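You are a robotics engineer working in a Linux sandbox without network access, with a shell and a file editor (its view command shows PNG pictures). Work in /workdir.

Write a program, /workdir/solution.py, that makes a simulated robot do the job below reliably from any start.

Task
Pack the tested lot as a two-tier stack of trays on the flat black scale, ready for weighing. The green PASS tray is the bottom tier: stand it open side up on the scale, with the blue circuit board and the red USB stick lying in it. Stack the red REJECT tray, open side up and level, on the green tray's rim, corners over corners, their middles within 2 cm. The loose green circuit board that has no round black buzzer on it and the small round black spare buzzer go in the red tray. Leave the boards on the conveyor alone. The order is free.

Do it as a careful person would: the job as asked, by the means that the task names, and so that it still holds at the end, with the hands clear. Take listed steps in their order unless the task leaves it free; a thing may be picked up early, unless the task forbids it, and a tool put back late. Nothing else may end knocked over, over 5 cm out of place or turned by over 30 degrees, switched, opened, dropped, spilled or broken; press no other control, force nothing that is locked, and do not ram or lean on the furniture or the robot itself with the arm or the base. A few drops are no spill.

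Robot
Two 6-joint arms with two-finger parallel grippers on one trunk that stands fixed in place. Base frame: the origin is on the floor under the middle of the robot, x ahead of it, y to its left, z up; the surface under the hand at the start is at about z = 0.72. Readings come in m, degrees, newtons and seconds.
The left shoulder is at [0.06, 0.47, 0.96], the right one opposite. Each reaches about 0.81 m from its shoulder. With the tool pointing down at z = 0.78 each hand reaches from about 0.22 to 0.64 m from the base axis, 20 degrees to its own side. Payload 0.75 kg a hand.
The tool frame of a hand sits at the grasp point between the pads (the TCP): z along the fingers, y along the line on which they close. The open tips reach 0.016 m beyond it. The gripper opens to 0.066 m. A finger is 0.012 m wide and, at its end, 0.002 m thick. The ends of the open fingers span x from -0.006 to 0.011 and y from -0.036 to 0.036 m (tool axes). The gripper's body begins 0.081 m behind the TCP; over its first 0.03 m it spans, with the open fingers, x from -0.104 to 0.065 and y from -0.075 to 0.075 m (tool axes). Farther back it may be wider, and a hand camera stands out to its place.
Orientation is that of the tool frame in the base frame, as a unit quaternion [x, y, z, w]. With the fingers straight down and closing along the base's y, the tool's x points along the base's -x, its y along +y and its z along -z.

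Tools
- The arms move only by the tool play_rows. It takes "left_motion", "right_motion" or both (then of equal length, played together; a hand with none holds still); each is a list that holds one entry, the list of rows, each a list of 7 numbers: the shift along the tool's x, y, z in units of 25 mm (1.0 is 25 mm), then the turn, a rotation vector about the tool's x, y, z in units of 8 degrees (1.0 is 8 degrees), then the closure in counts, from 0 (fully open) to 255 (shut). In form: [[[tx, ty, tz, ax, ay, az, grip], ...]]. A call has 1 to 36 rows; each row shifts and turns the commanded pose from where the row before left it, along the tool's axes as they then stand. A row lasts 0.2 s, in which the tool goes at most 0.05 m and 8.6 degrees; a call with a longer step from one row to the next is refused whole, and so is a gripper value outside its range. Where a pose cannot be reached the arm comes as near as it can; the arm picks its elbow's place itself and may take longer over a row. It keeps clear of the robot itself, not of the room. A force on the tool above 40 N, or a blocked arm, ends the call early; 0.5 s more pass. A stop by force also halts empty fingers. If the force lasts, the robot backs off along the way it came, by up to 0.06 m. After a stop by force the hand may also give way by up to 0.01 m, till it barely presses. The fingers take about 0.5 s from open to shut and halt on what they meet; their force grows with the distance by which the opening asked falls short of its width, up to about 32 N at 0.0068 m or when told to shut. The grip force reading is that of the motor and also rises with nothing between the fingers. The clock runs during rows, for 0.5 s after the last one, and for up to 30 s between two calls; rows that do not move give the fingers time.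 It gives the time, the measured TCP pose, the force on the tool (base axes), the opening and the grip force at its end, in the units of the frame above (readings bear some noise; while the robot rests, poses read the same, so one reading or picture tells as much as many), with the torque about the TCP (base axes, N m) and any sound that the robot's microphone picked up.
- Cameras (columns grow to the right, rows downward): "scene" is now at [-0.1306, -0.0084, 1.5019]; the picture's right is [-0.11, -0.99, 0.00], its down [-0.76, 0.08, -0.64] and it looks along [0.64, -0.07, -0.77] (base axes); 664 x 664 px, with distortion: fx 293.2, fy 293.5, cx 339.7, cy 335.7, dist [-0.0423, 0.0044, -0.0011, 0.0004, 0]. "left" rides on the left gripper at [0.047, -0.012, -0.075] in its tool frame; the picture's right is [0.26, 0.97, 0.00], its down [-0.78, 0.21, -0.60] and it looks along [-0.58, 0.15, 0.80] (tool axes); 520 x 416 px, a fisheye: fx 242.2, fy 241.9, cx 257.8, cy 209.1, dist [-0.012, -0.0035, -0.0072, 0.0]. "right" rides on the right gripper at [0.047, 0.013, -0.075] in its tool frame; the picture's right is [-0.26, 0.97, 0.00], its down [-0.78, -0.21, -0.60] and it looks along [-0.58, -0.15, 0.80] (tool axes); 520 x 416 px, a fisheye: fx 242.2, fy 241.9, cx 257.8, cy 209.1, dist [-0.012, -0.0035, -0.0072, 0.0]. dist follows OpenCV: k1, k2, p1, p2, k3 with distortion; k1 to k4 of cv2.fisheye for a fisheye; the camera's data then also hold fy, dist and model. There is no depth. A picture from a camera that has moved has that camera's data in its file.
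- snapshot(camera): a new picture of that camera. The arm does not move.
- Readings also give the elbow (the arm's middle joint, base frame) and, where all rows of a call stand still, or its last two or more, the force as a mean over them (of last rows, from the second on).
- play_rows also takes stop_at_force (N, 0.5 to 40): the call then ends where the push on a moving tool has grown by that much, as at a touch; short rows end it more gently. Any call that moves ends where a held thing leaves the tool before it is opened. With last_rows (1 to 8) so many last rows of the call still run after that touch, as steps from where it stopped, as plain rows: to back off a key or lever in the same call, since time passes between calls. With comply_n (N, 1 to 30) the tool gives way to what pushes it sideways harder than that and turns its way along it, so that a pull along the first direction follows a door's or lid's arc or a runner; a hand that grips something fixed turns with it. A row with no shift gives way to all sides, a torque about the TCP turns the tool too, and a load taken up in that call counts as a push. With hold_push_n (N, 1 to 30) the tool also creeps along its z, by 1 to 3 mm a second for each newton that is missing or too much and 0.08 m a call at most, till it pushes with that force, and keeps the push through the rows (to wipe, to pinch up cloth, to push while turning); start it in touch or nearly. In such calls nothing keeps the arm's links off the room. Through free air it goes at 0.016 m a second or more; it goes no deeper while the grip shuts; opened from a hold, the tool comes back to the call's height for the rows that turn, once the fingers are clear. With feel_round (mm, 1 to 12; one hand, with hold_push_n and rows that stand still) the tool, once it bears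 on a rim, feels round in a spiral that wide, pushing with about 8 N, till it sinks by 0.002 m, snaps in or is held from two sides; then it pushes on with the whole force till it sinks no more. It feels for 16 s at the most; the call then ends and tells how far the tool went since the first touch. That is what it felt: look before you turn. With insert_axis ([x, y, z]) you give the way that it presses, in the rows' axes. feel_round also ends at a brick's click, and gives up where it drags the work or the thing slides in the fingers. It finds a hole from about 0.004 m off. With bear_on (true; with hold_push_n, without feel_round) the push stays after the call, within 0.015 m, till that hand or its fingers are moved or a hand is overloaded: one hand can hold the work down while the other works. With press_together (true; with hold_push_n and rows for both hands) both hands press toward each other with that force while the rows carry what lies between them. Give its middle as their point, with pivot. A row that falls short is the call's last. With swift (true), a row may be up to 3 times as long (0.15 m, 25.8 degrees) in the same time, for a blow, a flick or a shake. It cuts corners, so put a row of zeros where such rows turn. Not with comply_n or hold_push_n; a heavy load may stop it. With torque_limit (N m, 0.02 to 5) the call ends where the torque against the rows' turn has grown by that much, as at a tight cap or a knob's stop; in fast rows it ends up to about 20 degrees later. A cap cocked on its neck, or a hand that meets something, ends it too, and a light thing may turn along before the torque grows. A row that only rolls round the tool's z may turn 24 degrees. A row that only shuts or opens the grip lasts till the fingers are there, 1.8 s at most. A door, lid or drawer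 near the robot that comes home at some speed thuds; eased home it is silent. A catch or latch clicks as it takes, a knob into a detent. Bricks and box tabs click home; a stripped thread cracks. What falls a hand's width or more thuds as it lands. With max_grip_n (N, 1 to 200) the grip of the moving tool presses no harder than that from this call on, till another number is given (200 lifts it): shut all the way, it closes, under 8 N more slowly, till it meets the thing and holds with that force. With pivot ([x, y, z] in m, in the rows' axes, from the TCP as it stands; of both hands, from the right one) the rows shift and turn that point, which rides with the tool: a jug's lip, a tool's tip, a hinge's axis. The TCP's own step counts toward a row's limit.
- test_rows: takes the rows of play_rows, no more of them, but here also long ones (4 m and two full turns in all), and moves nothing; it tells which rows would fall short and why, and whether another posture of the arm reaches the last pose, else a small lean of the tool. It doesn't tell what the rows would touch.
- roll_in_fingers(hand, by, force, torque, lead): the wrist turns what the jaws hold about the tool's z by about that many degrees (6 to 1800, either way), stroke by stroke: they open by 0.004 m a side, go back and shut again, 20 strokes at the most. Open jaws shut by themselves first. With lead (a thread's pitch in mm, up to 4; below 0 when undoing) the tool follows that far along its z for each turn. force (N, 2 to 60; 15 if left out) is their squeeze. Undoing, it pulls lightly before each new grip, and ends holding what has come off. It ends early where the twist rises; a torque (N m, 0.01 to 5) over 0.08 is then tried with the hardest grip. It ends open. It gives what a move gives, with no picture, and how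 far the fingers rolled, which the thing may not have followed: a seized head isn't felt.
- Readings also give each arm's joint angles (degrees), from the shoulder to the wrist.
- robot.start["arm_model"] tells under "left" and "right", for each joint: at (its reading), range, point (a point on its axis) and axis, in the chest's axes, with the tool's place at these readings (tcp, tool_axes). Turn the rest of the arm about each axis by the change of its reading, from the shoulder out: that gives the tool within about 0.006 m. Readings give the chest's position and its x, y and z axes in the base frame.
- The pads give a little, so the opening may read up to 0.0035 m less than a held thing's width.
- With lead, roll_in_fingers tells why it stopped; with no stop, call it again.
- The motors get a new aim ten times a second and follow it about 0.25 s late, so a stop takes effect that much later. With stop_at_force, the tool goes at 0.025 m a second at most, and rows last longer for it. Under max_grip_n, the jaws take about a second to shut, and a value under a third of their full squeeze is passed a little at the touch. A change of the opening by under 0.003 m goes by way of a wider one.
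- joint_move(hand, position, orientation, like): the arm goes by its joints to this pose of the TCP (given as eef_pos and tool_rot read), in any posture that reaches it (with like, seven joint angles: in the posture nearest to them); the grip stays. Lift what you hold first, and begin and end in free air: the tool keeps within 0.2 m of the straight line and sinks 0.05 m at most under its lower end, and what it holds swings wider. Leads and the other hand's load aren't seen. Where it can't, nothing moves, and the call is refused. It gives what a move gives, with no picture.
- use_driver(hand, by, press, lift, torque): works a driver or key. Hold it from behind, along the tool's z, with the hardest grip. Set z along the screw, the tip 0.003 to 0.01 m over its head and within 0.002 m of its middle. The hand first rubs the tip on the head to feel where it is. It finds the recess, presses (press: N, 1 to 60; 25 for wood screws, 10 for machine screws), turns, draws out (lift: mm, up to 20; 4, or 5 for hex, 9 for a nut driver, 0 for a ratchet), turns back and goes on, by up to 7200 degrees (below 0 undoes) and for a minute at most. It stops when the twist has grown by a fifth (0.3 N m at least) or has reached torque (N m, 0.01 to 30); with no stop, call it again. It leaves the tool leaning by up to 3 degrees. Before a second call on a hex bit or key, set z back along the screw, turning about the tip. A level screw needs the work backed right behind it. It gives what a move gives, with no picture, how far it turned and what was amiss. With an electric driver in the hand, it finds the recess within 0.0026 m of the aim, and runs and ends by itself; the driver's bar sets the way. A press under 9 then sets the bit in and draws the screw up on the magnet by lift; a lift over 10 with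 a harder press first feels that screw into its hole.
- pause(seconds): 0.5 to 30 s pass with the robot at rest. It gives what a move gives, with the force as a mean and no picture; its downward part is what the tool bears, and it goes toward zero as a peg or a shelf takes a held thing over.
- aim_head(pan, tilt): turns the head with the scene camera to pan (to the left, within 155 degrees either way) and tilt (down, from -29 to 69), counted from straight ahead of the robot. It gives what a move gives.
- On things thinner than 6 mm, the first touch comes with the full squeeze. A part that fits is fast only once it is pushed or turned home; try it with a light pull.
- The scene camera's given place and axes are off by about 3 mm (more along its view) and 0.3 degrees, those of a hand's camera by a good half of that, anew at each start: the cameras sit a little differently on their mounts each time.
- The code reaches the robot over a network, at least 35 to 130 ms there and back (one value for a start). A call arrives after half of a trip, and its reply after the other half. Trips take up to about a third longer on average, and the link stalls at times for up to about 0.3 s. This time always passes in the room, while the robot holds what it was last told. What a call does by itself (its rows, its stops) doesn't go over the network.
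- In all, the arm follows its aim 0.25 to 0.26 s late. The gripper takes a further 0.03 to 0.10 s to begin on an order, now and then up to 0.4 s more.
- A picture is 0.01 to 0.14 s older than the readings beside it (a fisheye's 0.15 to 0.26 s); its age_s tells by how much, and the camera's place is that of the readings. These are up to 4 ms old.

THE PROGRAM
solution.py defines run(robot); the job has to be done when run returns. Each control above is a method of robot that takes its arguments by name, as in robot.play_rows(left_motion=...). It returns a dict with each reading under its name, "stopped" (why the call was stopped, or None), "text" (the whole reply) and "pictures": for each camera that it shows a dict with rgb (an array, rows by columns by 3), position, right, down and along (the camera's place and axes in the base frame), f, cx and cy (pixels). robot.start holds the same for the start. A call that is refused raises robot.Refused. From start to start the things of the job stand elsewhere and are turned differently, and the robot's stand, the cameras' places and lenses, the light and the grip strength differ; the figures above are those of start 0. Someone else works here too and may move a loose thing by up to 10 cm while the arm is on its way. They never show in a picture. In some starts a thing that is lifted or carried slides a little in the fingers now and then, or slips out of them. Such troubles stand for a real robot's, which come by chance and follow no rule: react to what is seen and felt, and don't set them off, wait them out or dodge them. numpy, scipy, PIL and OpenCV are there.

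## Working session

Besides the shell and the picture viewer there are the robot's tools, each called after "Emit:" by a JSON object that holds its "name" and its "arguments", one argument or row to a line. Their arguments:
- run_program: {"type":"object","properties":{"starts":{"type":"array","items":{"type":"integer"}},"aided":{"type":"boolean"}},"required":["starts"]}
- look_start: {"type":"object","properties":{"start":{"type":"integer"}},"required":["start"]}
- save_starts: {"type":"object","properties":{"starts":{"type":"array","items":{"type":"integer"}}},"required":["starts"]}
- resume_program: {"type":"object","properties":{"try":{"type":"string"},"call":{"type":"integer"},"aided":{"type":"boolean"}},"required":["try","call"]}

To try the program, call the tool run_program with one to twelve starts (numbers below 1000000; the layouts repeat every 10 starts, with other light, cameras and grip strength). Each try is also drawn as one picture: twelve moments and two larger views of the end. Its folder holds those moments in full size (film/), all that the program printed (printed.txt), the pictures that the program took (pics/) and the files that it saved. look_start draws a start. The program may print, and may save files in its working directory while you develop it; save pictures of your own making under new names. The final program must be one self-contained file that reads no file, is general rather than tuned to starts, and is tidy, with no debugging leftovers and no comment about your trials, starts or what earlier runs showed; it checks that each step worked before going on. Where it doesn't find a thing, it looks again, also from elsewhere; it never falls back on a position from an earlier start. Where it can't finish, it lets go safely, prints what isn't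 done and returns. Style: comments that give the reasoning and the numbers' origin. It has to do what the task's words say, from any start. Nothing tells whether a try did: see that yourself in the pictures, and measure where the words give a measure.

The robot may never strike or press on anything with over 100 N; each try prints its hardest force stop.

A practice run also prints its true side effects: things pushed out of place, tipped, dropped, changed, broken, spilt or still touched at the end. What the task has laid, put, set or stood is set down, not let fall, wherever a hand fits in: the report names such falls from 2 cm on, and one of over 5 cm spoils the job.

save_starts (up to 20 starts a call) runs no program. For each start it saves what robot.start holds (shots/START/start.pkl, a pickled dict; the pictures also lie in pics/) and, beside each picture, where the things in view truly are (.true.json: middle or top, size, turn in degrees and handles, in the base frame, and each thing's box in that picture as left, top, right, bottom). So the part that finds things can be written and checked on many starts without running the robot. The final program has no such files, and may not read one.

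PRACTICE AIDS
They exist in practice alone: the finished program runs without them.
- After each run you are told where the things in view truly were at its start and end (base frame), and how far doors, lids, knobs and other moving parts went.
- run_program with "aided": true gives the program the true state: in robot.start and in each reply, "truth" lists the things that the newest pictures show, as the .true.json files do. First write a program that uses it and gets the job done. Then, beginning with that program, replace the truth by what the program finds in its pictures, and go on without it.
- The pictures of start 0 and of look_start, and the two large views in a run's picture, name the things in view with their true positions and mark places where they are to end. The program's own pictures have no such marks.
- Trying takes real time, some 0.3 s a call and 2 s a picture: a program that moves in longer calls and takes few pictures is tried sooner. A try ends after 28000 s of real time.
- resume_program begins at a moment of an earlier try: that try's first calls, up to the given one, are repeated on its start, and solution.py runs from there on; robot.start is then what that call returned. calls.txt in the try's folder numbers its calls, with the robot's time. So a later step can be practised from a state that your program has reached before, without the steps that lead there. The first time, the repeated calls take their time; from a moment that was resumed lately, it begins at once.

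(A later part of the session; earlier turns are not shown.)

View /workdir/v/slips073.png

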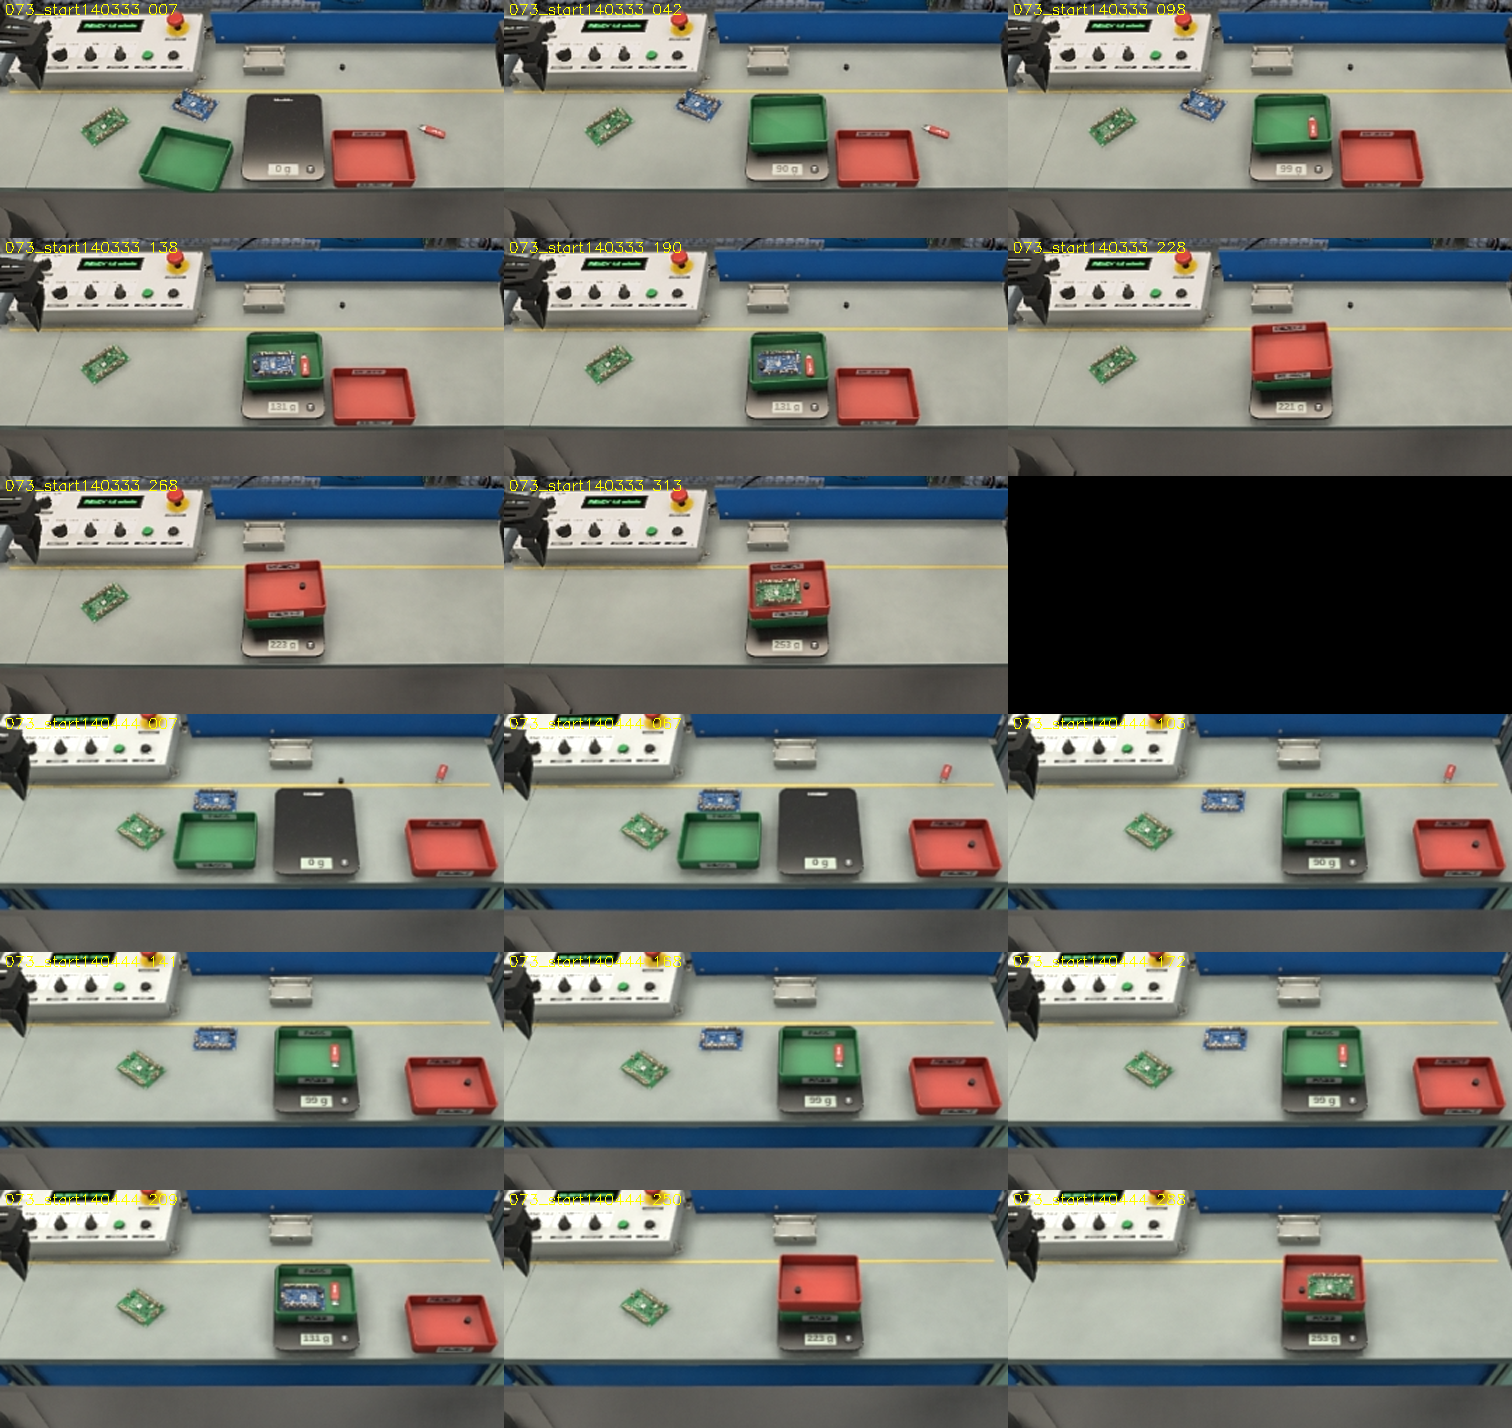

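```bash
cd /workdir/runs; cat 073_start140888/printed.txt; ls 073_start140888/pics | grep png | tr '\n' ' '; echo; python3 - <<'E'
import cv2,numpy as np,glob
im=cv2.imread('/workdir/runs/073_start140888/pics/190_left.png')
cv2.imwrite('/workdir/v/c888.png',cv2.resize(im[0:260,100:420],None,fx=3.5,fy=3.5,interpolation=cv2.INTER_CUBIC))
E
for s in 140333 140444; do echo == $s; grep -n -i -B3 -A3 'left the tool' 073_start$s/calls.txt | cut -c1-220; ls 073_start$s/pics | grep png | tr '\n' ' '; echo; done; for d in 072_* 073_*; do echo "$d: $(cat $d/printed.txt | tr '\n' '|' | cut -c1-250)"; done
```

```text
000_left.png 000_right.png 000_scene.png 007_scene.png 011_right.png 016_right.png 018_right.png 030_right.png 034_right.png 053_right.png 057_scene.png 061_left.png 066_left.png 074_left.png 089_scene.png 092_right.png 095_right.png 098_right.png 112_right.png 129_right.png 131_scene.png 134_left.png 139_left.png 141_left.png 156_left.png 173_left.png 176_scene.png 179_right.png 183_right.png 190_left.png 194_left.png 196_left.png 198_left.png 206_left.png 212_left.png 214_scene.png 216_left.png 221_left.png 223_left.png 237_left.png 250_left.png 252_scene.png 
== 140333
000_left.png 000_right.png 000_scene.png 007_scene.png 011_left.png 017_left.png 025_left.png 042_scene.png 045_right.png 049_right.png 051_right.png 056_right.png 061_right.png 064_right.png 079_right.png 096_right.png 098_scene.png 101_left.png 104_left.png 109_left.png 111_left.png 125_left.png 138_scene.png 142_left.png 144_left.png 148_left.png 153_left.png 155_left.png 170_left.png 188_left.png 190_scene.png 193_right.png 197_right.png 204_left.png 206_left.png 208_left.png 210_left.png 220_left.png 225_left.png 228_scene.png 230_right.png 233_right.png 235_right.png 245_right.png 248_right.png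 266_right.png 268_scene.png 270_left.png 273_left.png 278_left.png 280_left.png 292_left.png 310_left.png 313_scene.png 
== 140444
000_left.png 000_right.png 000_scene.png 007_scene.png 011_right.png 015_right.png 017_right.png 029_right.png 042_right.png 046_right.png 063_right.png 067_scene.png 071_left.png 077_left.png 085_left.png 103_scene.png 106_right.png 109_right.png 112_right.png 123_right.png 138_right.png 141_scene.png 143_left.png 147_left.png 149_left.png 168_scene.png 170_left.png 172_scene.png 174_left.png 178_left.png 180_left.png 193_left.png 206_left.png 209_scene.png 212_right.png 217_right.png 224_left.png 228_left.png 230_left.png 232_left.png 241_left.png 248_left.png 250_scene.png 252_left.png 255_left.png 257_left.png 271_left.png 286_left.png 288_scene.png 
072_start129000: 
072_start129111: 
072_start129222: 
072_start129333: 
072_start129444: 
072_start129555: 
072_start129666: 
072_start129777: 
072_start129888: Trying again, as no arm can take the blue board to the green tray.|Trying again, as the left arm cannot reach far enough.|
072_start129999: 
073_start140000: 
073_start140111: 
073_start140222: 
073_start140333: Trying again, as a move was stopped in row 3 (left hand): the held thing left the tool; the commanded pose is now the measured one.|
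073_start140444: Trying again, as a move was stopped in row 8 (left hand): the held thing left the tool; the commanded pose is now the measured one.|
073_start140555: 
073_start140666: 
073_start140777: 
073_start140888: 
073_start140999: 
```

View /workdir/v/c888.png

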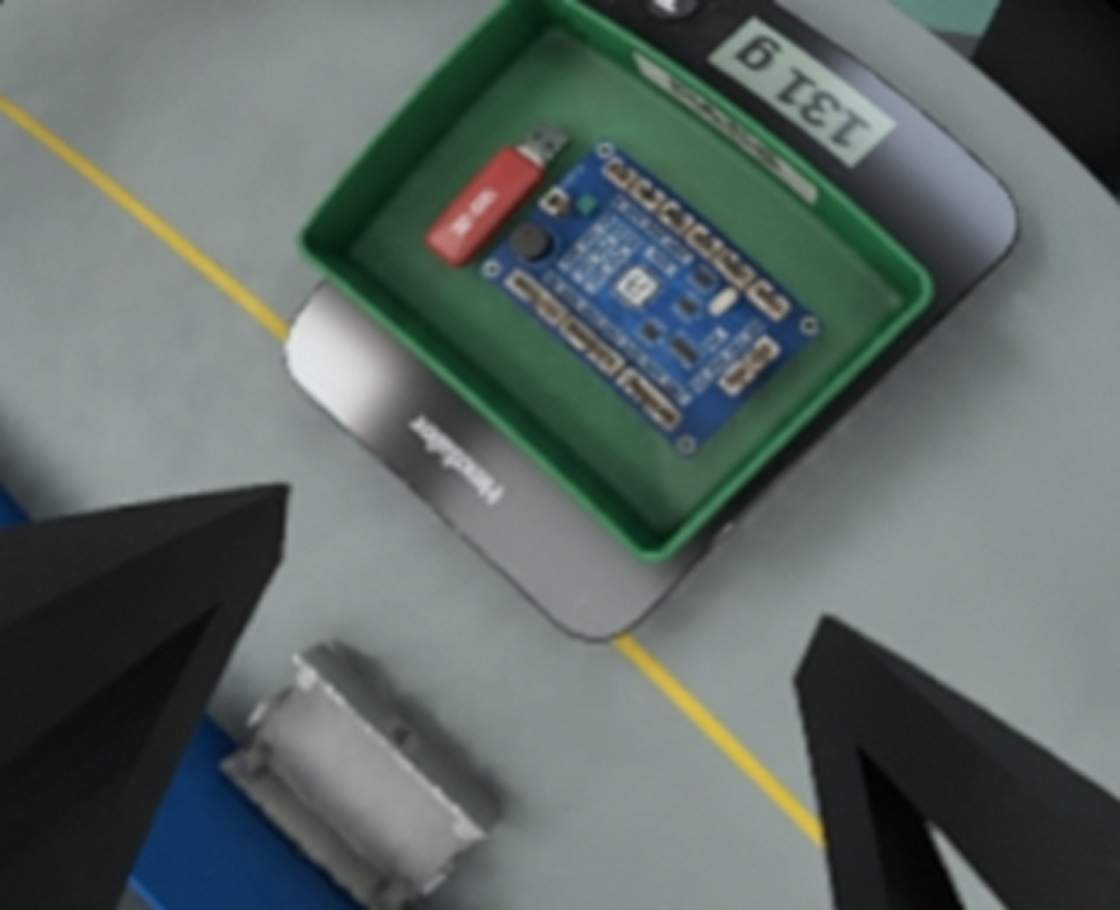

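```bash
cd /workdir/runs; sed -n 118,140p 073_start140333/calls.txt | cut -c1-330; echo ....; sed -n 168,190p 073_start140333/calls.txt | cut -c1-330; echo; echo == 140444; sed -n 150,168p 073_start140444/calls.txt | cut -c1-330; ls 073_start140333/film; ls /workdir/runs | tail -5; ls /workdir/dev | tr '\n' ' '
```

```text
118 209.8 s snapshot
119 220.6 s play_rows
120 229.1 s play_rows
121 229.2 s snapshot
122 237.7 s play_rows
123 243.6 s play_rows
124 245.0 s play_rows
125 245.2 s snapshot
126 247.3 s play_rows
127 247.4 s snapshot
128 248.9 s play_rows
129 250.3 s play_rows
130 251.6 s play_rows
131 252.8 s play_rows
132 254.1 s play_rows
133 255.3 s play_rows
134 256.5 s play_rows
135 257.8 s play_rows
136 259.0 s play_rows
137 260.1 s play_rows
138 261.3 s play_rows
139 263.7 s play_rows
140 263.9 s snapshot
....
168 321.7 s play_rows
169 323.0 s play_rows
170 327.7 s play_rows
171 327.9 s snapshot
172 333.9 s play_rows
173 334.1 s snapshot
174 335.6 s play_rows
175 335.7 s snapshot
176 337.0 s play_rows
177 337.1 s snapshot
178 338.4 s play_rows
179 339.6 s play_rows
180 340.9 s play_rows
181 342.1 s play_rows
182 343.6 s play_rows
183 344.8 s play_rows
184 346.1 s play_rows
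185 347.1 s play_rows
186 347.2 s snapshot
187 349.3 s play_rows
188 351.6 s play_rows
189 353.0 s play_rows
190 357.0 s play_rows

== 140444
150 250.6 s play_rows
151 250.7 s snapshot
152 251.9 s play_rows
153 253.5 s play_rows
154 254.7 s play_rows
155 255.9 s play_rows
156 257.0 s play_rows
157 258.2 s play_rows
158 259.4 s play_rows
159 260.6 s play_rows
160 261.6 s play_rows
161 262.8 s play_rows
162 267.4 s play_rows
163 267.4 s snapshot
164 268.7 s play_rows
165 270.2 s play_rows
166 271.6 s play_rows
167 272.8 s play_rows
168 274.0 s play_rows
00_0s.png
01_23s.png
02_56s.png
03_83s.png
04_108s.png
05_133s.png
06_189s.png
07_238s.png
08_296s.png
09_361s.png
10_470s.png
11_501s.png
073_start140555
073_start140666
073_start140777
073_start140888
073_start140999
a1.py a2.py a3.py a4.py a5.py a6.py a7.py b1.py b2.py b3.py b4.py b5.py b6.py b7.py b8.py b9.py base.py buz.py buz2.py bz.py c1.py c2.py c3.py c5.py c6.py cases.py cov_blue.npy cov_board.npy cov_green.npy cov_red.npy cov_stick.npy crop.py ctx.sh d1.py d2.py drop.py drop2.py e1.py e2.py e3.py e4.py e5.py e50.py e6.py e7.py e8.py e9.py e90.py e91.py e92.py ed.py final_v1.py final_v2.py final_v3.py final_v4.py final_v5.py final_v6.py final_v7.py final_v7a.py final_v8.py final_v9.py fx1.py fx2.py fx3.py g.py geo.py h.py k1.py l.sh lib.py mc.py mc2.py pick.py piv.pkl piv.py proof.py r1.py reg.py reg2.py reg3.py reg4.py reg5.py reg6.py reg7.pkl reg7.py resume.py s.sh sc.pkl sc.py sheet.py sv.py t1.py t1236.py t2.py t3.py t4.py t5.py t6.py t7.py t8.py t9.py t93.py v5.py v6.py w1.py w2.py w3.py w4.py wb.pkl x1.py x10.py x11.py x2.py x3.py x4.pkl x4.py x5.py x6.py x7.py x8.py x9.py 
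```

```bash
cd /workdir; grep -n "^def \|^class \|    def " solution.py | sed -n 1,200p | tr '\n' ';' | cut -c1-7000; echo; cat runs/073_start140333/pics/125_left.json; echo; cat runs/073_start140333/pics/111_left.json; echo; cat dev/resume.py | head -40
```

```text
37:class Trouble(Exception):;43:def pose(p=(0, 0, 0), R=None):;51:def turn(x=0.0, y=0.0, z=0.0):;56:def flat(x, y, z, yaw=0.0):;61:def raised(T, dz):;65:def inv(T):;69:def apply(T, points):;73:def minus(A, B):;78:def plus(T, d):;83:def yaw_of(T):;87:def tilt_of(T):;91:def levelled(T, z=None):;96:def wrap(angle, period=2 * np.pi):;100:def apart(A, B):;105:def between(some, others):;110:def orthonormal(M):;116:def box(low, high):;121:class Solid:;124:    def __init__(self, corners, margin=0.0):;129:    def hides(self, eye, points):;150:def down(yaw=0.0, lean=0.0, roll=0.0):;156:def pinch(point, yaw, lean, roll=0.0):;163:class Thing:;190:    def __init__(self, name, colour, *shapes):;195:    def take_shape(self, shape):;202:    def pose(self):;209:    def aslant(self):;213:    def put(self, T, holder=None):;216:    def lose(self, T=None):;221:    def turned_like(self, T, like):;225:    def trust(self, fit):;229:    def blocks(self):;233:    def covers(self, point, margin=0.0):;236:    def edge(self):;248:    def outline(self, eye):;254:    def stencil(self, yaw, eye, cell, ring):;259:        def drawn(points):;275:class Front(Thing):;281:class Scale(Thing):;290:    def trust(self, fit):;296:class Tray(Thing):;306:    def blocks(self):;311:    def grips(self):;321:class Board(Thing):;333:    def openings(self):;337:    def thickness(self):;340:    def grips(self):;351:    def note_side(self, view):;359:class Stick(Thing):;364:    def blocks(self):;368:    def grips(self):;374:class Buzzer(Thing):;382:    def grips(self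):;387:    def trust(self, fit):;390:    def turned_like(self, T, like):;393:    def edge(self):;418:def finger_solids(gap, margin):;427:def white_balance(picture, reading=160):;440:class View:;443:    def __init__(self, picture, gain=None, place=None):;453:    def within(self, T):;459:    def project(self, points):;479:    def shows(self, points):;491:    def map(self, colour):;507:    def likeness(self, colour, points, seen):;518:    def sample(image, uv):;523:def camera_offset(view, gap):;541:def search(view, thing, middle, span, base, cell, yaws):;559:    def means(mask, layers):;579:def search_near(view, thing, T, span, yaws=FINE_TURNS):;585:def find_edges(view, thing, T, reach):;624:class Fit:;627:    def __init__(self, T=None, good=(), spread=None):;633:def fit_outline(view, thing, guess, sigma):;646:        def misfit(U):;658:def propped(view, thing, T):;667:def find(view, thing, middle, span, base, sigma):;701:class Chain:;705:    def __init__(self, model, chest):;719:    def forward(self, q):;729:    def solve(self, goal, q):;740:    def arm_vector(self, T):;744:    def angles(self, T, near=None):;759:    def follow(self, path, q):;769:    def strain(self, T, q):;778:def eased(length):;786:def line(A, B, step, long_way=False):;799:def hand_balls(gap):;811:class Arm:;815:    def __init__(self, robot, side):;834:    def note(self, reply):;843:    def hand(self):;847:    def as_read(self, T):;851:    def correct(self, seen, known):;856:    def angles(self, T):;859:    def within_reach(self, T):;865:    def balls(self, T, q, gap):;872:    def view(self):;882:    def lag(self, q, way):;890:    def resync(self):;901:    def play(self, commands, still=0, **options):;927:    def run(self, angles, free=True):;947:    def trace(self, path, free=True):;953:    def move(self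, goal, step=20 * MM, free=True):;957:    def swing(self, goal):;966:    def touch_down(self, goal, start, step=2.5 * MM, beyond=True):;989:    def set_gap(self, gap, squeeze=FULL_SQUEEZE):;1018:class Bench:;1021:    def __init__(self):;1039:    def todo(self):;1042:    def ready(self, thing):;1056:    def others(self, thing=None):;1060:    def room(self, thing):;1064:    def lies_free(self, thing):;1069:    def spots(self, thing):;1095:    def masked(self, view, thing):;1114:    def floor(self, thing, eye, point):;1128:    def floor_under(self, thing, point):;1131:    def floors(self, thing, point):;1138:    def spot(self, view, thing, middle, span, base, sigma):;1154:    def refit(self, view, thing, guess, sigma=HAND_SIGMA, least=0.6):;1173:    def stands(self, view):;1187:    def survey(self, view):;1225:    def sight(self, view, thing, middle):;1239:    def see(self, arm, thing, view):;1268:    def lies_in(self, arm, thing, view):;1291:class Room:;1295:    def __init__(self, shift, things, solid=False):;1301:    def clearance(self, balls):;1309:class Plan:;1312:    def __init__(self, arm, thing, grip, opening, home, spot):;1316:    def target(self):;1320:    def held(self):;1325:def awkwardness(arm, T, gap, room, lift):;1343:def make_plan(bench, arms, thing, failed=()):;1374:def way(bench, plan, start, end, q):;1402:def vantage(bench, arm, eyes, aim, targets, like=None, beside=None):;1439:class Job:;1440:    def __init__(self, robot):;1449:    def other(self, arm):;1452:    def travel(self, arm, goal):;1463:    def park(self, arm):;1467:    def survey(self):;1472:    def seek(self, thing):;1503:    def give_up_on(self, thing, why):;1508:    def look(self, arm, thing, view=None):;1512:    def choose(self, thing):;1518:    def check(self, arm, tray, like, *more):;1529: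    def contents(self, arm, tray, *more):;1539:    def leeway(self, plan, height):;1544:    def cramped(self, plan):;1549:    def stoop(self, plan):;1561:    def approach(self, thing):;1595:    def straddle(self, plan):;1616:    def pick(self, thing):;1640:    def carry(self, plan, end):;1649:    def release(self, arm):;1655:    def lay(self, thing):;1696:    def post(self, plan, watcher):;1706:    def watch(self, plan, watcher):;1713:    def offset(self, plan, watcher, guess):;1723:    def lift_off(self, plan, watcher):;1737:    def stack(self):;1781:    def recover(self):;1800:    def bring(self, thing):;1813:    def work(self):;1839:def run(robot):;

{"position": [0.3412, 0.0869, 0.8942], "right": [0.9333, 0.3464, -0.0942], "down": [0.3274, -0.7141, 0.6188], "along": [0.1472, -0.6084, -0.7798], "f": 242.2, "cx": 257.8, "cy": 209.1, "fy": 241.9, "dist": [-0.012, -0.0035, -0.0072, 0.0], "model": "fisheye", "age_s": 0.194}
{"position": [0.4416, 0.2852, 0.8483], "right": [0.9913, -0.0899, -0.0954], "down": [-0.0091, -0.773, 0.6343], "along": [-0.1308, -0.628, -0.7672], "f": 242.2, "cx": 257.8, "cy": 209.1, "fy": 241.9, "dist": [-0.012, -0.0035, -0.0072, 0.0], "model": "fisheye", "age_s": 0.215}


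# ======== dev: take over in the middle of an earlier try ========
_run2=run
class _Res:
    def __init__(s,r):
        s.r=r; s.Refused=r.Refused; s.start=pickle.load(open('/workdir/shots/%d/start.pkl'%_START,'rb'))
    def __getattr__(s,k): return getattr(s.r,k)
_work=Job.work
def _rwork(self):
    r=self.robot.pause(seconds=0.5)
    for a in self.arms: a.note(r)
    if _PACKED or _FALLEN:
        for a in self.arms: a.resync()
        self.survey(); b=self.bench
        for n in _PACKED:
            t=getattr(b,n); h=b.homes[t]; t.put(h.pose@inv(h.turned_like(_tp(h.name),h.pose))@_tp(t.name),h)
        for n in _FALLEN:
            t=getattr(b,n); t.lose(_tp(t.name)); t.fallen=True
    _work(self)
Job.work=_rwork
class _Done(Exception): pass
def _until(j,r,t):
    if t.name==_UNTIL: raise _Done()
_wrap(Job,'lay',_until)
def run(robot): _run2(_Res(robot))
```

```bash
cd /workdir; sed -n 1440,1845p solution.py
```

```text
    def __init__(self, robot):
        self.robot, self.bench = robot, Bench()
        self.arms = [Arm(robot, "left"), Arm(robot, "right")]
        # The scene camera shows the parts small, and its blur pales them; a third more gain makes up for that.
        self.gain = white_balance(robot.start["pictures"]["scene"], 220)
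        self.plan = None  # of the step in hand
        self.load = None  # the same, while the fingers hold its thing
        self.failed = []  # for each trouble so far, the plan of its step or None

    def other(self, arm):
        return self.arms[arm is self.arms[0]]

    def travel(self, arm, goal):
        """Take the empty hand to goal: up, across over everything on the bench, and down."""
        if arm.hand[2, 3] < TRAVEL_Z - 10 * MM:
            arm.move(arm.within_reach(raised(arm.hand, TRAVEL_Z - arm.hand[2, 3])))
        arm.grip = 0
        if goal[2, 3] < TRAVEL_Z:
            arm.swing(arm.within_reach(raised(goal, TRAVEL_Z - goal[2, 3])))
            arm.move(goal)
        else:
            arm.swing(goal)

    def park(self, arm):
        if np.abs(minus(arm.hand, PARKED[arm.side])[:3]).max() > 30 * MM:
            self.travel(arm, PARKED[arm.side])

    def survey(self):
        for arm in self.arms:
            self.park(arm)
        self.bench.survey(View(self.robot.snapshot(camera="scene")["pictures"]["scene"], self.gain))

    def seek(self, thing):
        """Look for a thing with the hands' cameras: where it last was, then all over the bench.
        The places lie closer together than the 0.26 m that one look searches."""
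        bench = self.bench
        aims = [] if thing.pose is None else [thing.pose[:3, 3]]
        for aim in aims + [np.array([x, y, TABLE]) for y in (-0.12, 0.12, -0.33, 0.34) for x in (0.36, 0.5)]:
            arm = self.arms[bool(aim[1] < 0)]
            self.park(self.other(arm))
            eyes = [aim + (-back, 0, 0.25) for back in (0.02, 0.08, 0.14)]
            with contextlib.suppress(Trouble):  # then it looks from where it is
                self.travel(arm, vantage(bench, arm, eyes, aim, aim + box((-0.1, -0.12, 0), (0.1, 0.12, 0))))
            fit = bench.sight(arm.view(), thing, aim)
            if fit is not None and fit.share > 0.7:  # it may be anywhere, so the match has to be good
                break
        else:
            thing.put(None)
            thing.astray = False
            raise Trouble("the %s is nowhere to be seen" % thing.name)
        T = fit.pose if thing.aslant else levelled(fit.pose, bench.floor(thing, arm.hand[:3, 3], fit.pose[:3, 3]))
        thing.put(thing.turned_like(T, thing.pose))
        home = bench.homes.get(thing)
        if thing in bench.parts and home.pose is not None and home.covers(T[:3, 3]):
            with contextlib.suppress(Trouble):  # if it does not lie in there well, it is picked up again
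                self.check(arm, home, arm.hand, thing)
        self.park(arm)
        # A sheen on an outline can pass for a slant, but what has nothing to lean on lies flat.
        if thing.aslant and bench.lies_free(thing):
            thing.put(levelled(thing.pose, TABLE))
            thing.astray = False
            self.survey()

    def give_up_on(self, thing, why):
        if thing in self.bench.parts:
            self.bench.misses.append((thing, thing.pose))
        raise Trouble(why)

    def look(self, arm, thing, view=None):
        if not self.bench.see(arm, thing, view or arm.view()):
            self.give_up_on(thing, "the %s is not where it was seen" % thing.name)

    def choose(self, thing):
        self.plan = make_plan(self.bench, self.arms, thing, self.failed)
        if self.plan is None:
            self.give_up_on(thing, "no arm can take the %s to the %s" % (thing.name, self.bench.homes[thing].name))
        return self.plan

    def check(self, arm, tray, like, *more):
        """Look into a tray, with the hand turned much as in the pose like, so that the correction
        it gives holds there. From 0.2 m right above, all four walls show between the fingers."""
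        middle = apply(tray.pose, (0, 0, 20 * MM))
        near = arm.chain.shoulder - middle
        near *= (1, 1, 0) / np.linalg.norm(near[:2])
        eyes = [middle + near * shift + (0, 0, 0.2) for shift in (0, 0.03, 0.06)]
        rim = apply(raised(tray.pose, tray.size[2]), tray.rim[0])
        self.travel(arm, vantage(self.bench, arm, eyes, middle, rim, like=like))
        self.contents(arm, tray, *more)

    def contents(self, arm, tray, *more):
        """See that the tray stands where it should, with all that it should hold so far, and more."""
        view = arm.view()
        self.look(arm, tray, view)
        if tray.astray:
            return
        for thing in self.bench.parts:
            if (thing in more or thing.holder is tray) and not self.bench.lies_in(arm, thing, view):
                raise Trouble("the %s does not lie in the %s" % (thing.name, tray.name))

    def leeway(self, plan, height):
        """The room that the hand has at a height over its grip, with the fingers wide open."""
        T = raised(plan.thing.pose @ plan.grip, height)
        return self.bench.room(plan.thing).clearance(plan.arm.balls(T, plan.arm.q, FULL_GAP)[:-4])

    def cramped(self, plan):
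        """Whether a part lies beside something tall, like the conveyor's front plate or the stack,
        which a wide open finger could come down on or behind."""
        return plan.thing in self.bench.parts and self.leeway(plan, LOOK_HEIGHT) < LEVEL_ERROR

    def stoop(self, plan):
        """Go as low over the grip as the fingers can, best wide open, for a last look: the lower,
        the less an error in the hand's tilt matters."""
        arm, goal = plan.arm, plan.thing.pose @ plan.grip
        heights = [z * MM for z in (35, 50, 70) if self.leeway(plan, z * MM) > 6 * MM]
        if self.cramped(plan) or not heights:
            arm.set_gap(plan.opening)
            arm.move(raised(goal, arm.hand[2, 3] - goal[2, 3] - 5 * MM))  # lined up, it goes straight down
            arm.move(raised(goal, 45 * MM), 12 * MM)
        else:
            arm.move(raised(goal, heights[0]))

    def approach(self, thing):
        """Close in on a thing till two looks in a row show it at one place, the last from just
        over it: someone may move it while the hand is on its way. Gives the plan that fits there."""
        bench, used = self.bench, None
        plan = self.choose(thing)
        for _ in range(TRIES):
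            arm, planned = plan.arm, thing.pose
            if used not in (None, arm):
                self.park(used)
            if isinstance(thing, Tray):
                self.check(arm, thing, thing.pose @ plan.grip)
            else:
                if used is not arm:
                    self.check(arm, plan.home, plan.target @ plan.grip)
                height = 125 * MM if self.cramped(plan) else LOOK_HEIGHT  # 30 mm over that plate
                self.travel(arm, raised(thing.pose @ plan.grip, height))
                self.look(arm, thing)
            used = arm
            goal = thing.pose @ plan.grip
            # A plan seeks 15 mm of room, so it holds for a thing that lies that far from where it was thought.
            if (apart(thing.pose, planned) > 15 * MM or plan.opening not in thing.openings
                    or awkwardness(arm, goal, plan.opening, bench.room(thing), LOOK_HEIGHT)[1] is None
                    or not way(bench, plan, thing.pose, plan.target, None)):
                plan = self.choose(thing)
                continue
            if isinstance(thing, Tray):
                self.travel(arm, raised(goal, 70 * MM))
            self.stoop(plan)
            T = bench.refit(arm.view(), thing, thing.pose)
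            if T is not None and apart(T, thing.pose) < 14 * MM:
                thing.put(T if tilt_of(thing.pose) > 1 * DEG else levelled(T))
                return plan
        raise Trouble("the %s does not lie still" % thing.name)

    def straddle(self, plan):
        """With the open finger tips down, see that the buzzer stands between the pads' middles, and
        aim anew till it does. They are 12 mm wide (given), and their edges would squeeze it out."""
        arm, thing, aim = plan.arm, plan.thing, np.zeros(3)
        for _ in range(TRIES):
            view, middle = arm.view(), levelled(plan.held)
            aim[:2] -= 0.5 * (middle - thing.pose)[:2, 3]  # half of the arm's own miss, as a part of it is chance
            T = self.bench.refit(view, thing, middle)
            if T is None:
                break
            # It is too small for a picture to tell its distance well, but the touch has told that.
            off, sight = (T - middle)[:3, 3], (T - view.place)[:3, 3]
            off -= sight * off[2] / sight[2]
            thing.put(pose(off) @ middle)
            if (np.abs(off @ arm.hand[:3, :2]) < (2.5 * MM, 5 * MM)).all():
                return
            goal = pose(aim) @ thing.pose @ plan.grip
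            arm.move(raised(goal, 30 * MM))
            arm.touch_down(goal, 14 * MM)
        raise Trouble("the fingers do not get round the buzzer")

    def pick(self, thing):
        """Grip a thing. The parts are so flat that the finger tips first feel for what they lie on."""
        plan = self.approach(thing)
        arm, goal = plan.arm, thing.pose @ plan.grip
        arm.set_gap(plan.opening)
        if isinstance(thing, Tray):
            arm.move(raised(goal, 26 * MM))  # the tips are just over the rim
            arm.move(goal, 8 * MM, free=False)
        else:
            arm.touch_down(goal, 14 * MM, beyond=not thing.aslant)  # what leans would give way unfelt
        if arm.hand[2, 3] - goal[2, 3] > 16 * MM:  # more than the hand's height can be wrong
            raise Trouble("the fingers came down on top of the %s" % thing.name)
        if isinstance(thing, Buzzer):
            self.straddle(plan)
        self.load = plan
        arm.set_gap(0, thing.squeeze)
        if thing.squeeze < FULL_SQUEEZE and arm.gap > thing.thickness[1]:
            arm.set_gap(0, 2 * thing.squeeze)  # the tips rub on the bench, which can halt a gentle squeeze
        if not thing.thickness[0] < arm.gap < thing.thickness[1]:
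            self.load = None
            raise Trouble("the fingers missed the %s" % thing.name)
        plan.grip = inv(thing.pose) @ arm.hand
        return plan

    def carry(self, plan, end):
        """Take what is held to over the pose end."""
        path = way(self.bench, plan, plan.held, end, plan.arm.q)
        if path is None:
            raise Trouble("there is no way to carry the %s" % plan.thing.name)
        plan.arm.trace(path)
        if plan.arm.gap < plan.thing.thickness[0]:
            raise Trouble("the %s slipped out" % plan.thing.name)

    def release(self, arm):
        """Open by 4 mm a side, which keeps the fingers off the walls, and rise over a tray's 35 mm."""
        self.load = None
        arm.set_gap(arm.gap + 8 * MM)
        arm.move(raised(arm.hand, 45 * MM), 10 * MM)

    def lay(self, thing):
        """Put a thing on the scale or in its tray. A part is checked there at once; the green tray
        is checked by the next survey, which sees it together with the scale."""
        bench, plan = self.bench, self.pick(thing)
        arm, home = plan.arm, plan.home
        self.carry(plan, plan.target)

        # One picture shows how the thing now sits in the fingers, and the tray under it.
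        view = arm.view()
        held = bench.refit(view, thing, plan.held)
        if held is not None:
            plan.grip = inv(held) @ arm.hand
        if home is not bench.scale:
            view.blockers.append((plan.held, Solid(thing.corners, 8 * MM)))
            T = bench.refit(view, home, home.pose)
            if T is None:  # the tray has been moved; all of it shows from higher up
                arm.move(raised(arm.hand, 60 * MM))
                self.look(arm, home)
                self.carry(plan, plan.target)
            else:
                home.put(levelled(T, home.pose[2, 3]), home.holder)

        # Line up 15 mm over the rim, and go down in stages: each one trims the arm's lag for the next.
        goal = plan.target @ plan.grip
        arm.move(raised(goal, home.size[2] - plan.spot[2, 3] + thing.sag + 15 * MM))
        arm.move(raised(goal, 24 * MM), 12 * MM)
        if arm.touch_down(goal, 12 * MM) > 16 * MM:
            raise Trouble("something is in the way of the %s" % thing.name)
        thing.put(plan.target)
        thing.astray = thing.fallen = False
        self.release(arm)

        if home is not bench.scale:
            twist = arm.twist
            self.check(arm, home, plan.target @ plan.grip, thing)
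            # The check takes the tray for level, so a top tier that has tipped shows as a jump in
            # the hand's correction. With one side down in the green tray it would lean by 11 degrees.
            if home is bench.red and tilt_of(pose(R=arm.twist @ twist.T)) > 4 * DEG:
                home.lose()
                raise Trouble("the red tray has tipped")

    def post(self, plan, watcher):
        """A pose from which the free hand's camera looks down on both rims, clear of the other hand.
        An outline is fitted best from inside its walls, so the first choice is 8 mm inside the near one."""
        arm, green, final = plan.arm, plan.home, plan.target @ plan.grip
        middle, side = green.pose[:3, 3], np.sign(watcher.chain.shoulder[1])
        rims = np.vstack([apply(raised(green.pose, z), green.rim[0]) for z in (35 * MM, 100 * MM)])
        beside = np.vstack([arm.balls(raised(final, z), arm.q, 20 * MM)[:-4] for z in (0, 30 * MM, 60 * MM)])
        eyes = [middle + (0, side * y, z) for y in (0.072, 0.12) for z in (0.28, 0.24)]
        return vantage(self.bench, watcher, eyes, middle + (0, 0, 50 * MM), rims, beside=beside)

    def watch(self, plan, watcher):
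        """The watching camera's view, without the hand that holds the red tray."""
        arm, view = plan.arm, watcher.view()
        body = Solid(box((-0.104, -0.075, -0.25), (0.065, 0.075, -0.081)), 8 * MM)  # the gripper's (given)
        view.blockers += [(arm.hand, solid) for solid in finger_solids(arm.gap, 10 * MM) + [body]]
        return view

    def offset(self, plan, watcher, guess):
        """How far the watching camera sees the red tray from its place; this corrects the grip too.
        That camera has not moved since it saw the green tray, so its own error cancels. The height
        matters here, so three walls or more have to fit."""
        T = self.bench.refit(self.watch(plan, watcher), plan.thing, guess, least=0.85)
        if T is None:
            raise Trouble("the red tray is not to be seen over the green one")
        plan.grip = inv(T) @ plan.arm.hand
        return minus(T, plan.target)

    def lift_off(self, plan, watcher):
        """Lift the red tray off again, and see whether it has dragged the green one along. Held 30 mm
        off towards a corner it shows two walls of that, which are enough as their height is known."""
        arm, green = plan.arm, plan.home
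        arm.move(raised(arm.hand, 20 * MM), 8 * MM)
        arm.move(pose((-30 * MM, 30 * MM * np.sign(arm.chain.shoulder[1]), 0)) @ arm.hand, 12 * MM)
        view = self.watch(plan, watcher)
        view.blockers.append((plan.held, Solid(plan.thing.corners, 6 * MM)))
        T = self.bench.refit(view, green, green.pose, SCENE_SIGMA)
        if T is None:
            raise Trouble("the green tray is not to be seen under the red one")
        green.put(levelled(T, green.pose[2, 3]), green.holder)
        arm.move(raised(plan.target, 20 * MM) @ plan.grip, 12 * MM)

    def stack(self):
        """Set the red tray on the green one's rim, guided by the free hand's camera."""
        bench = self.bench
        green, red, plan = bench.green, bench.red, self.pick(bench.red)
        arm, watcher = plan.arm, self.other(plan.arm)
        if apart(plan.held, green.pose) < 0.14:  # it hides the green tray, so it is taken aside first
            self.carry(plan, pose((0, 0.2 * np.sign(arm.chain.shoulder[1]), 0)) @ plan.target)
            red.put(levelled(plan.held, TABLE))
        self.travel(watcher, self.post(plan, watcher))
        surveyed = green.pose
        self.contents(watcher, green)
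        if apart(green.pose, surveyed) > TILTED_ERROR:
            green.put(green.pose)
            raise Trouble("the green tray has been moved on the scale")
        self.carry(plan, plan.target)

        self.offset(plan, watcher, plan.held)
        # The tray stands if two opposite walls of 3 mm bear it. So it is set down, and lifted and
        # aimed anew, till one pair is met within 1.8 mm and the other is about met too. It may hang
        # 3 degrees aslant in the fingers, so that its middle is still 4 mm up when its end touches.
        aim = np.zeros(6)
        for tries_left in reversed(range(7)):
            for height in (17 * MM, 11 * MM):
                arm.move(raised(plus(plan.target, aim), height) @ plan.grip, 12 * MM)
                self.offset(plan, watcher, plan.held)
            arm.touch_down(plus(plan.target, aim) @ plan.grip, 8 * MM, 2 * MM)
            off = self.offset(plan, watcher, plan.held)
            walls = np.abs(off[:3] @ green.pose[:3, :2]) + abs(off[5]) * green.size[1::-1] / 4
            if not tries_left or (off[2] < 4 * MM and walls.min() < 1.8 * MM and walls.max() < 3.5 * MM):
                break
            aim[:2] -= 0.5 * np.clip(off[:2], -3 * MM, 3 * MM)  # half, as a part of the miss is chance
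            self.lift_off(plan, watcher)

        # It counts as stacked only once it is seen to stand by itself, well within the task's 20 mm.
        red.lose(plan.target)
        self.release(arm)
        self.park(arm)
        off = self.offset(plan, watcher, plan.target)
        red.put(plus(plan.target, off))
        if np.abs(off[:3]).max() > 8 * MM or abs(off[5]) > 5 * DEG or tilt_of(red.pose) > 2.5 * DEG:
            raise Trouble("the red tray does not stand squarely on the green one")
        red.put(levelled(red.pose, plan.target[2, 3]), green)
        red.astray = red.fallen = False

    def recover(self):
        """Set down what is still held, where it came from or else where it is, and free the hands."""
        plan = self.load
        if plan is not None:
            arm, thing = plan.arm, plan.thing
            if arm.gap > thing.thickness[0]:
                self.park(self.other(arm))
                with contextlib.suppress(Trouble):
                    if apart(plan.held, thing.pose) > 10 * MM:
                        self.carry(plan, thing.pose)
                goal = levelled(plan.held, TABLE) @ plan.grip
                with contextlib.suppress(Trouble):
                    arm.touch_down(goal, max(arm.hand[2, 3] - goal[2, 3] - 10 * MM, 0), 4 * MM)
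            thing.lose(levelled(plan.held, self.bench.floor_under(thing, plan.held[:3, 3])))
            thing.fallen, self.load = arm.gap <= thing.thickness[0], None
        for arm in self.arms:
            if arm.grip == 255:
                self.release(arm)

    def bring(self, thing):
        """One step of the job."""
        for needed in (self.bench.homes[thing], thing):
            if needed.pose is None or needed.astray:
                self.seek(needed)
        # A part that was found in its tray stays there, unless it fell in: it is to be set down.
        if thing not in self.bench.todo() and not thing.fallen:
            return
        if thing is self.bench.red:
            self.stack()
        else:
            self.lay(thing)

    def work(self):
        """Do step after step till a survey, with both hands parked, leaves nothing that can be done."""
        self.robot.aim_head(pan=0, tilt=55)  # the middle of the bench, from the head
        for arm in self.arms:
            arm.resync()
        tries = collections.Counter()
        while len(self.failed) < 4 * TRIES:
            self.plan = None
            try:
                self.recover()
                self.survey()
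                ready = [t for t in self.bench.todo() if tries[t] < TRIES and self.bench.ready(t)]
                if not ready:
                    return
                # After two tries at a thing the others go first; they may be what hides it.
                thing = min(ready, key=lambda t: tries[t] // 2)
                tries[thing] += 1
                self.bring(thing)
            except Exception as trouble:  # not even an unforeseen one may leave a thing hanging in the fingers
                print("Trying again, as %s." % trouble)
                self.failed.append(self.plan)
        with contextlib.suppress(Trouble):
            self.recover()
            self.survey()


def run(robot):
    job = Job(robot)
    job.work()
    for thing, home in job.bench.homes.items():
        if thing.holder is not home or thing.fallen:
            where = "on" if isinstance(thing, Tray) else "in"
            print("Not done: setting the %s down %s the %s." % (thing.name, where, home.name))
```

```bash
cd /workdir; cmp solution.py dev/final_v9.py && cat > solution.py <<'E'
def run(robot):
    s = robot.start
    print("stopped:", s.get("stopped"), "| t", s.get("t"), "| pos", s.get("left_eef_pos"), "| gap", s.get("left_finger_gap"))
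    r = robot.snapshot(camera="left")
    t = r.get("truth")
    things = t.get("things", t) if isinstance(t, dict) else t
    for x in (things.items() if isinstance(things, dict) else things):
        if any(k in str(x).lower() for k in ("blue", "pass", "green tray")):
            print(str(x)[:400])
E
grep -n "^TABLE\|^TRAVEL_Z" dev/final_v9.py; sed -n 1374,1400p dev/final_v9.py
```

```text
141:TABLE = 0.72        # the bench's top (given)
1435:TRAVEL_Z = 0.87  # the finger tips clear the stack, which ends at 0.808 m, by 45 mm
def way(bench, plan, start, end, q):
    """Hand poses that carry a thing from start to over end; None if the arm cannot follow them.
    It keeps 20 mm from what lies between, twice what a held part's height may be wrong by (measured),
    and goes no higher, so that a slip is only a short fall."""
    arm, thing, grip = plan.arm, plan.thing, plan.grip
    room = Room(bench.rear, bench.others(thing), solid=True)
    under = np.column_stack([thing.rim[0] - (0, 0, thing.sag), np.zeros(len(thing.rim[0]))])
    shape = np.vstack([under, [np.r_[apply(grip, b[:3]), b[3]] for b in hand_balls(thing.thickness[1])[:-2]]])
    for long_way in (False, True):  # the wrist's range may only allow the turn the other way round
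        path = [levelled(start, TABLE)] + line(levelled(start, TABLE), levelled(end, TABLE), 22 * MM, long_way)
        lifts = np.full(len(path), 38 * MM)  # the least clears any part; 0.12 m clears the stack
        for i, T in enumerate(path):
            while lifts[i] < 0.12:
                clear = room.clearance(np.column_stack([apply(raised(T, lifts[i]), shape[:, :3]), shape[:, 3]]))
                if clear > 19 * MM:
                    break
                lifts[i] = min(lifts[i] + 20 * MM - clear, 0.12)
        lifts[0] = max(lifts[0], start[2, 3] - TABLE)
        # The arm trails by a row (given), so a height is kept a step before and after, and then ramps off.
        steps = np.arange(len(path))
        lifts = (lifts - 18 * MM * np.maximum(np.abs(steps - steps[:, None]) - 1, 0)).max(1)
        path = [raised(T, lift) @ grip for T, lift in zip(path, lifts)]
        path = line(start @ grip, path[0], 12 * MM) + path[1:]
        if arm.chain.follow([arm.as_read(T) for T in path], q) is not None:
            return path
    return None
```

Emit:
{"name": "resume_program", "arguments": {
  "try": "073_start140333",
  "call": 128,
  "aided": true
}}

```text
start 140333: the program ran to its end; ended at 249 s after 1 calls; force stops 0; side effects: none; picture: runs/074_start140333/film.png
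truly, at the start (base frame, m): pass tray middle [0.294, 0.219, 0.737], turned 76.0 degrees; kitchen scale pan top [0.378, 0.023, 0.738], turned -90.0 degrees; circuit board middle [0.45, 0.228, 0.727], turned 155.0 degrees; pass tray top [0.294, 0.219, 0.723], turned 76.0 degrees; usb stick middle [0.375, -0.301, 0.724], turned 65.0 degrees; reject tray middle [0.3, -0.158, 0.737], turned -90.0 degrees; circuit board without a buzzer middle [0.392, 0.421, 0.726], turned -134.0 degrees; reject tray top [0.3, -0.158, 0.723], turned -90.0 degrees; spare buzzer middle [0.562, -0.117, 0.725], turned 47.0 degrees; black stop button middle [0.55, 0.28, 0.779], slid to -0.0 (shut 0.0, open 0.005); kitchen scale tare button middle [0.274, -0.032, 0.739], slid to -0.0 (shut 0.0, open 0.002); green start button middle [0.55, 0.34, 0.779], slid to -0.0 (shut 0.0, open 0.005); kitchen scale middle [0.36, 0.023, 0.729], turned -90.0 degrees; station selector middle [0.55, 0.405, 0.784], turned to 60.0 degrees (shut 0.0, open 120.0); red emergency stop middle [0.645, 0.285, 0.799], slid to 0.0 (shut 0.0, open 0.008); left switch lead middle [0.724, 0.217, 0.853]
truly, at the end (base frame, m): pass tray middle [0.376, 0.023, 0.755], turned 93.0 degrees; kitchen scale pan top [0.378, 0.023, 0.738], turned -90.0 degrees; circuit board middle [0.374, 0.043, 0.749], turned -178.0 degrees; pass tray top [0.376, 0.023, 0.741], turned 93.0 degrees; usb stick middle [0.373, -0.022, 0.746], turned 3.0 degrees; reject tray middle [0.3, -0.158, 0.737], turned -90.0 degrees; circuit board without a buzzer middle [0.392, 0.421, 0.726], turned -134.0 degrees; reject tray top [0.3, -0.158, 0.723], turned -90.0 degrees; kitchen scale middle [0.36, 0.023, 0.729], turned -90.0 degrees; kitchen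 scale tare button middle [0.274, -0.032, 0.739], slid to -0.0 (shut 0.0, open 0.002); number five board carrier middle [0.58, 0.073, 0.733], turned 0.0 degrees; red emergency stop middle [0.645, 0.285, 0.799], slid to 0.0 (shut 0.0, open 0.008); left switch lead middle [0.724, 0.217, 0.853]; right amplifier lead middle [0.736, -0.107, 0.814]; left cylinder cable middle [0.732, 0.259, 0.851]
truly, parts that move: black stop button slides from 0 (shut) to 5 (open) mm: -0 at the start, -0 to -0 on the way, -0 at the end; kitchen scale tare button slides from 0 (shut) to 2 (open) mm: -0 at the start, -0 to -0 on the way, -0 at the end; green start button slides from 0 (shut) to 5 (open) mm: -0 at the start, -0 to -0 on the way, -0 at the end; station selector turns from 0 (shut) to 120 (open) degrees: 60 at the start, 60 to 60 on the way, 60 at the end; red emergency stop slides from 0 (shut) to 8 (open) mm: 0 at the start, 0 to 0 on the way, 0 at the end; speed dial turns from 0 (shut) to 120 (open) degrees: 60 at the start, 60 to 60 on the way, 60 at the end; direction switch turns from 0 (shut) to 90 (open) degrees: 90 at the start, 90 to 90 on the way, 90 at the end; main switch turns from 0 (shut) to 90 (open) degrees: 90 at the start, 90 to 90 on the way, 90 at the end
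stopped: None | t 248.9 | pos [0.35, 0.0502, 0.7977] | gap 0.0236
{'name': 'pass tray', 'centre': [0.376, 0.023, 0.755], 'size': [0.16, 0.12, 0.035], 'yaw': 93.0, 'tilt': 0, 'foot_top_z': [0.738, 0.773]}
{'name': 'pass tray', 'top': [0.376, 0.023, 0.741], 'size': [0.148, 0.108], 'yaw': 93.0}
```

Emit:
{"name": "resume_program", "arguments": {
  "try": "073_start140333",
  "call": 127,
  "aided": true
}}

```text
start 140333: the program ran to its end; ended at 248 s after 1 calls; force stops 0; side effects: none; picture: runs/075_start140333/film.png
truly, at the start (base frame, m): pass tray middle [0.294, 0.219, 0.737], turned 76.0 degrees; kitchen scale pan top [0.378, 0.023, 0.738], turned -90.0 degrees; circuit board middle [0.45, 0.228, 0.727], turned 155.0 degrees; pass tray top [0.294, 0.219, 0.723], turned 76.0 degrees; usb stick middle [0.375, -0.301, 0.724], turned 65.0 degrees; reject tray middle [0.3, -0.158, 0.737], turned -90.0 degrees; circuit board without a buzzer middle [0.392, 0.421, 0.726], turned -134.0 degrees; reject tray top [0.3, -0.158, 0.723], turned -90.0 degrees; spare buzzer middle [0.562, -0.117, 0.725], turned 47.0 degrees; black stop button middle [0.55, 0.28, 0.779], slid to -0.0 (shut 0.0, open 0.005); kitchen scale tare button middle [0.274, -0.032, 0.739], slid to -0.0 (shut 0.0, open 0.002); green start button middle [0.55, 0.34, 0.779], slid to -0.0 (shut 0.0, open 0.005); kitchen scale middle [0.36, 0.023, 0.729], turned -90.0 degrees; station selector middle [0.55, 0.405, 0.784], turned to 60.0 degrees (shut 0.0, open 120.0); red emergency stop middle [0.645, 0.285, 0.799], slid to 0.0 (shut 0.0, open 0.008); left switch lead middle [0.724, 0.217, 0.853]
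truly, at the end (base frame, m): pass tray middle [0.376, 0.023, 0.755], turned 93.0 degrees; kitchen scale pan top [0.378, 0.023, 0.738], turned -90.0 degrees; circuit board middle [0.374, 0.043, 0.749], turned -178.0 degrees; pass tray top [0.376, 0.023, 0.741], turned 93.0 degrees; usb stick middle [0.373, -0.022, 0.746], turned 3.0 degrees; reject tray middle [0.3, -0.158, 0.737], turned -90.0 degrees; circuit board without a buzzer middle [0.392, 0.421, 0.726], turned -134.0 degrees; reject tray top [0.3, -0.158, 0.723], turned -90.0 degrees; kitchen scale middle [0.36, 0.023, 0.729], turned -90.0 degrees; kitchen scale tare button middle [0.274, -0.032, 0.739], slid to -0.0 (shut 0.0, open 0.002); number five board carrier middle [0.58, 0.073, 0.733], turned 0.0 degrees; red emergency stop middle [0.645, 0.285, 0.799], slid to 0.0 (shut 0.0, open 0.008); left switch lead middle [0.724, 0.217, 0.853]; right amplifier lead middle [0.736, -0.107, 0.814]; left cylinder cable middle [0.732, 0.259, 0.851]
truly, parts that move: black stop button slides from 0 (shut) to 5 (open) mm: -0 at the start, -0 to -0 on the way, -0 at the end; kitchen scale tare button slides from 0 (shut) to 2 (open) mm: -0 at the start, -0 to -0 on the way, -0 at the end; green start button slides from 0 (shut) to 5 (open) mm: -0 at the start, -0 to -0 on the way, -0 at the end; station selector turns from 0 (shut) to 120 (open) degrees: 60 at the start, 60 to 60 on the way, 60 at the end; red emergency stop slides from 0 (shut) to 8 (open) mm: 0 at the start, 0 to 0 on the way, 0 at the end; speed dial turns from 0 (shut) to 120 (open) degrees: 60 at the start, 60 to 60 on the way, 60 at the end; direction switch turns from 0 (shut) to 90 (open) degrees: 90 at the start, 90 to 90 on the way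, 90 at the end; main switch turns from 0 (shut) to 90 (open) degrees: 90 at the start, 90 to 90 on the way, 90 at the end
stopped: None | t 247.4 | pos [0.3507, 0.0495, 0.7998] | gap 0.0657
{'name': 'pass tray', 'centre': [0.376, 0.023, 0.755], 'size': [0.16, 0.12, 0.035], 'yaw': 93.0, 'tilt': 0, 'foot_top_z': [0.738, 0.773]}
{'name': 'pass tray', 'top': [0.376, 0.023, 0.741], 'size': [0.148, 0.108], 'yaw': 93.0}
```

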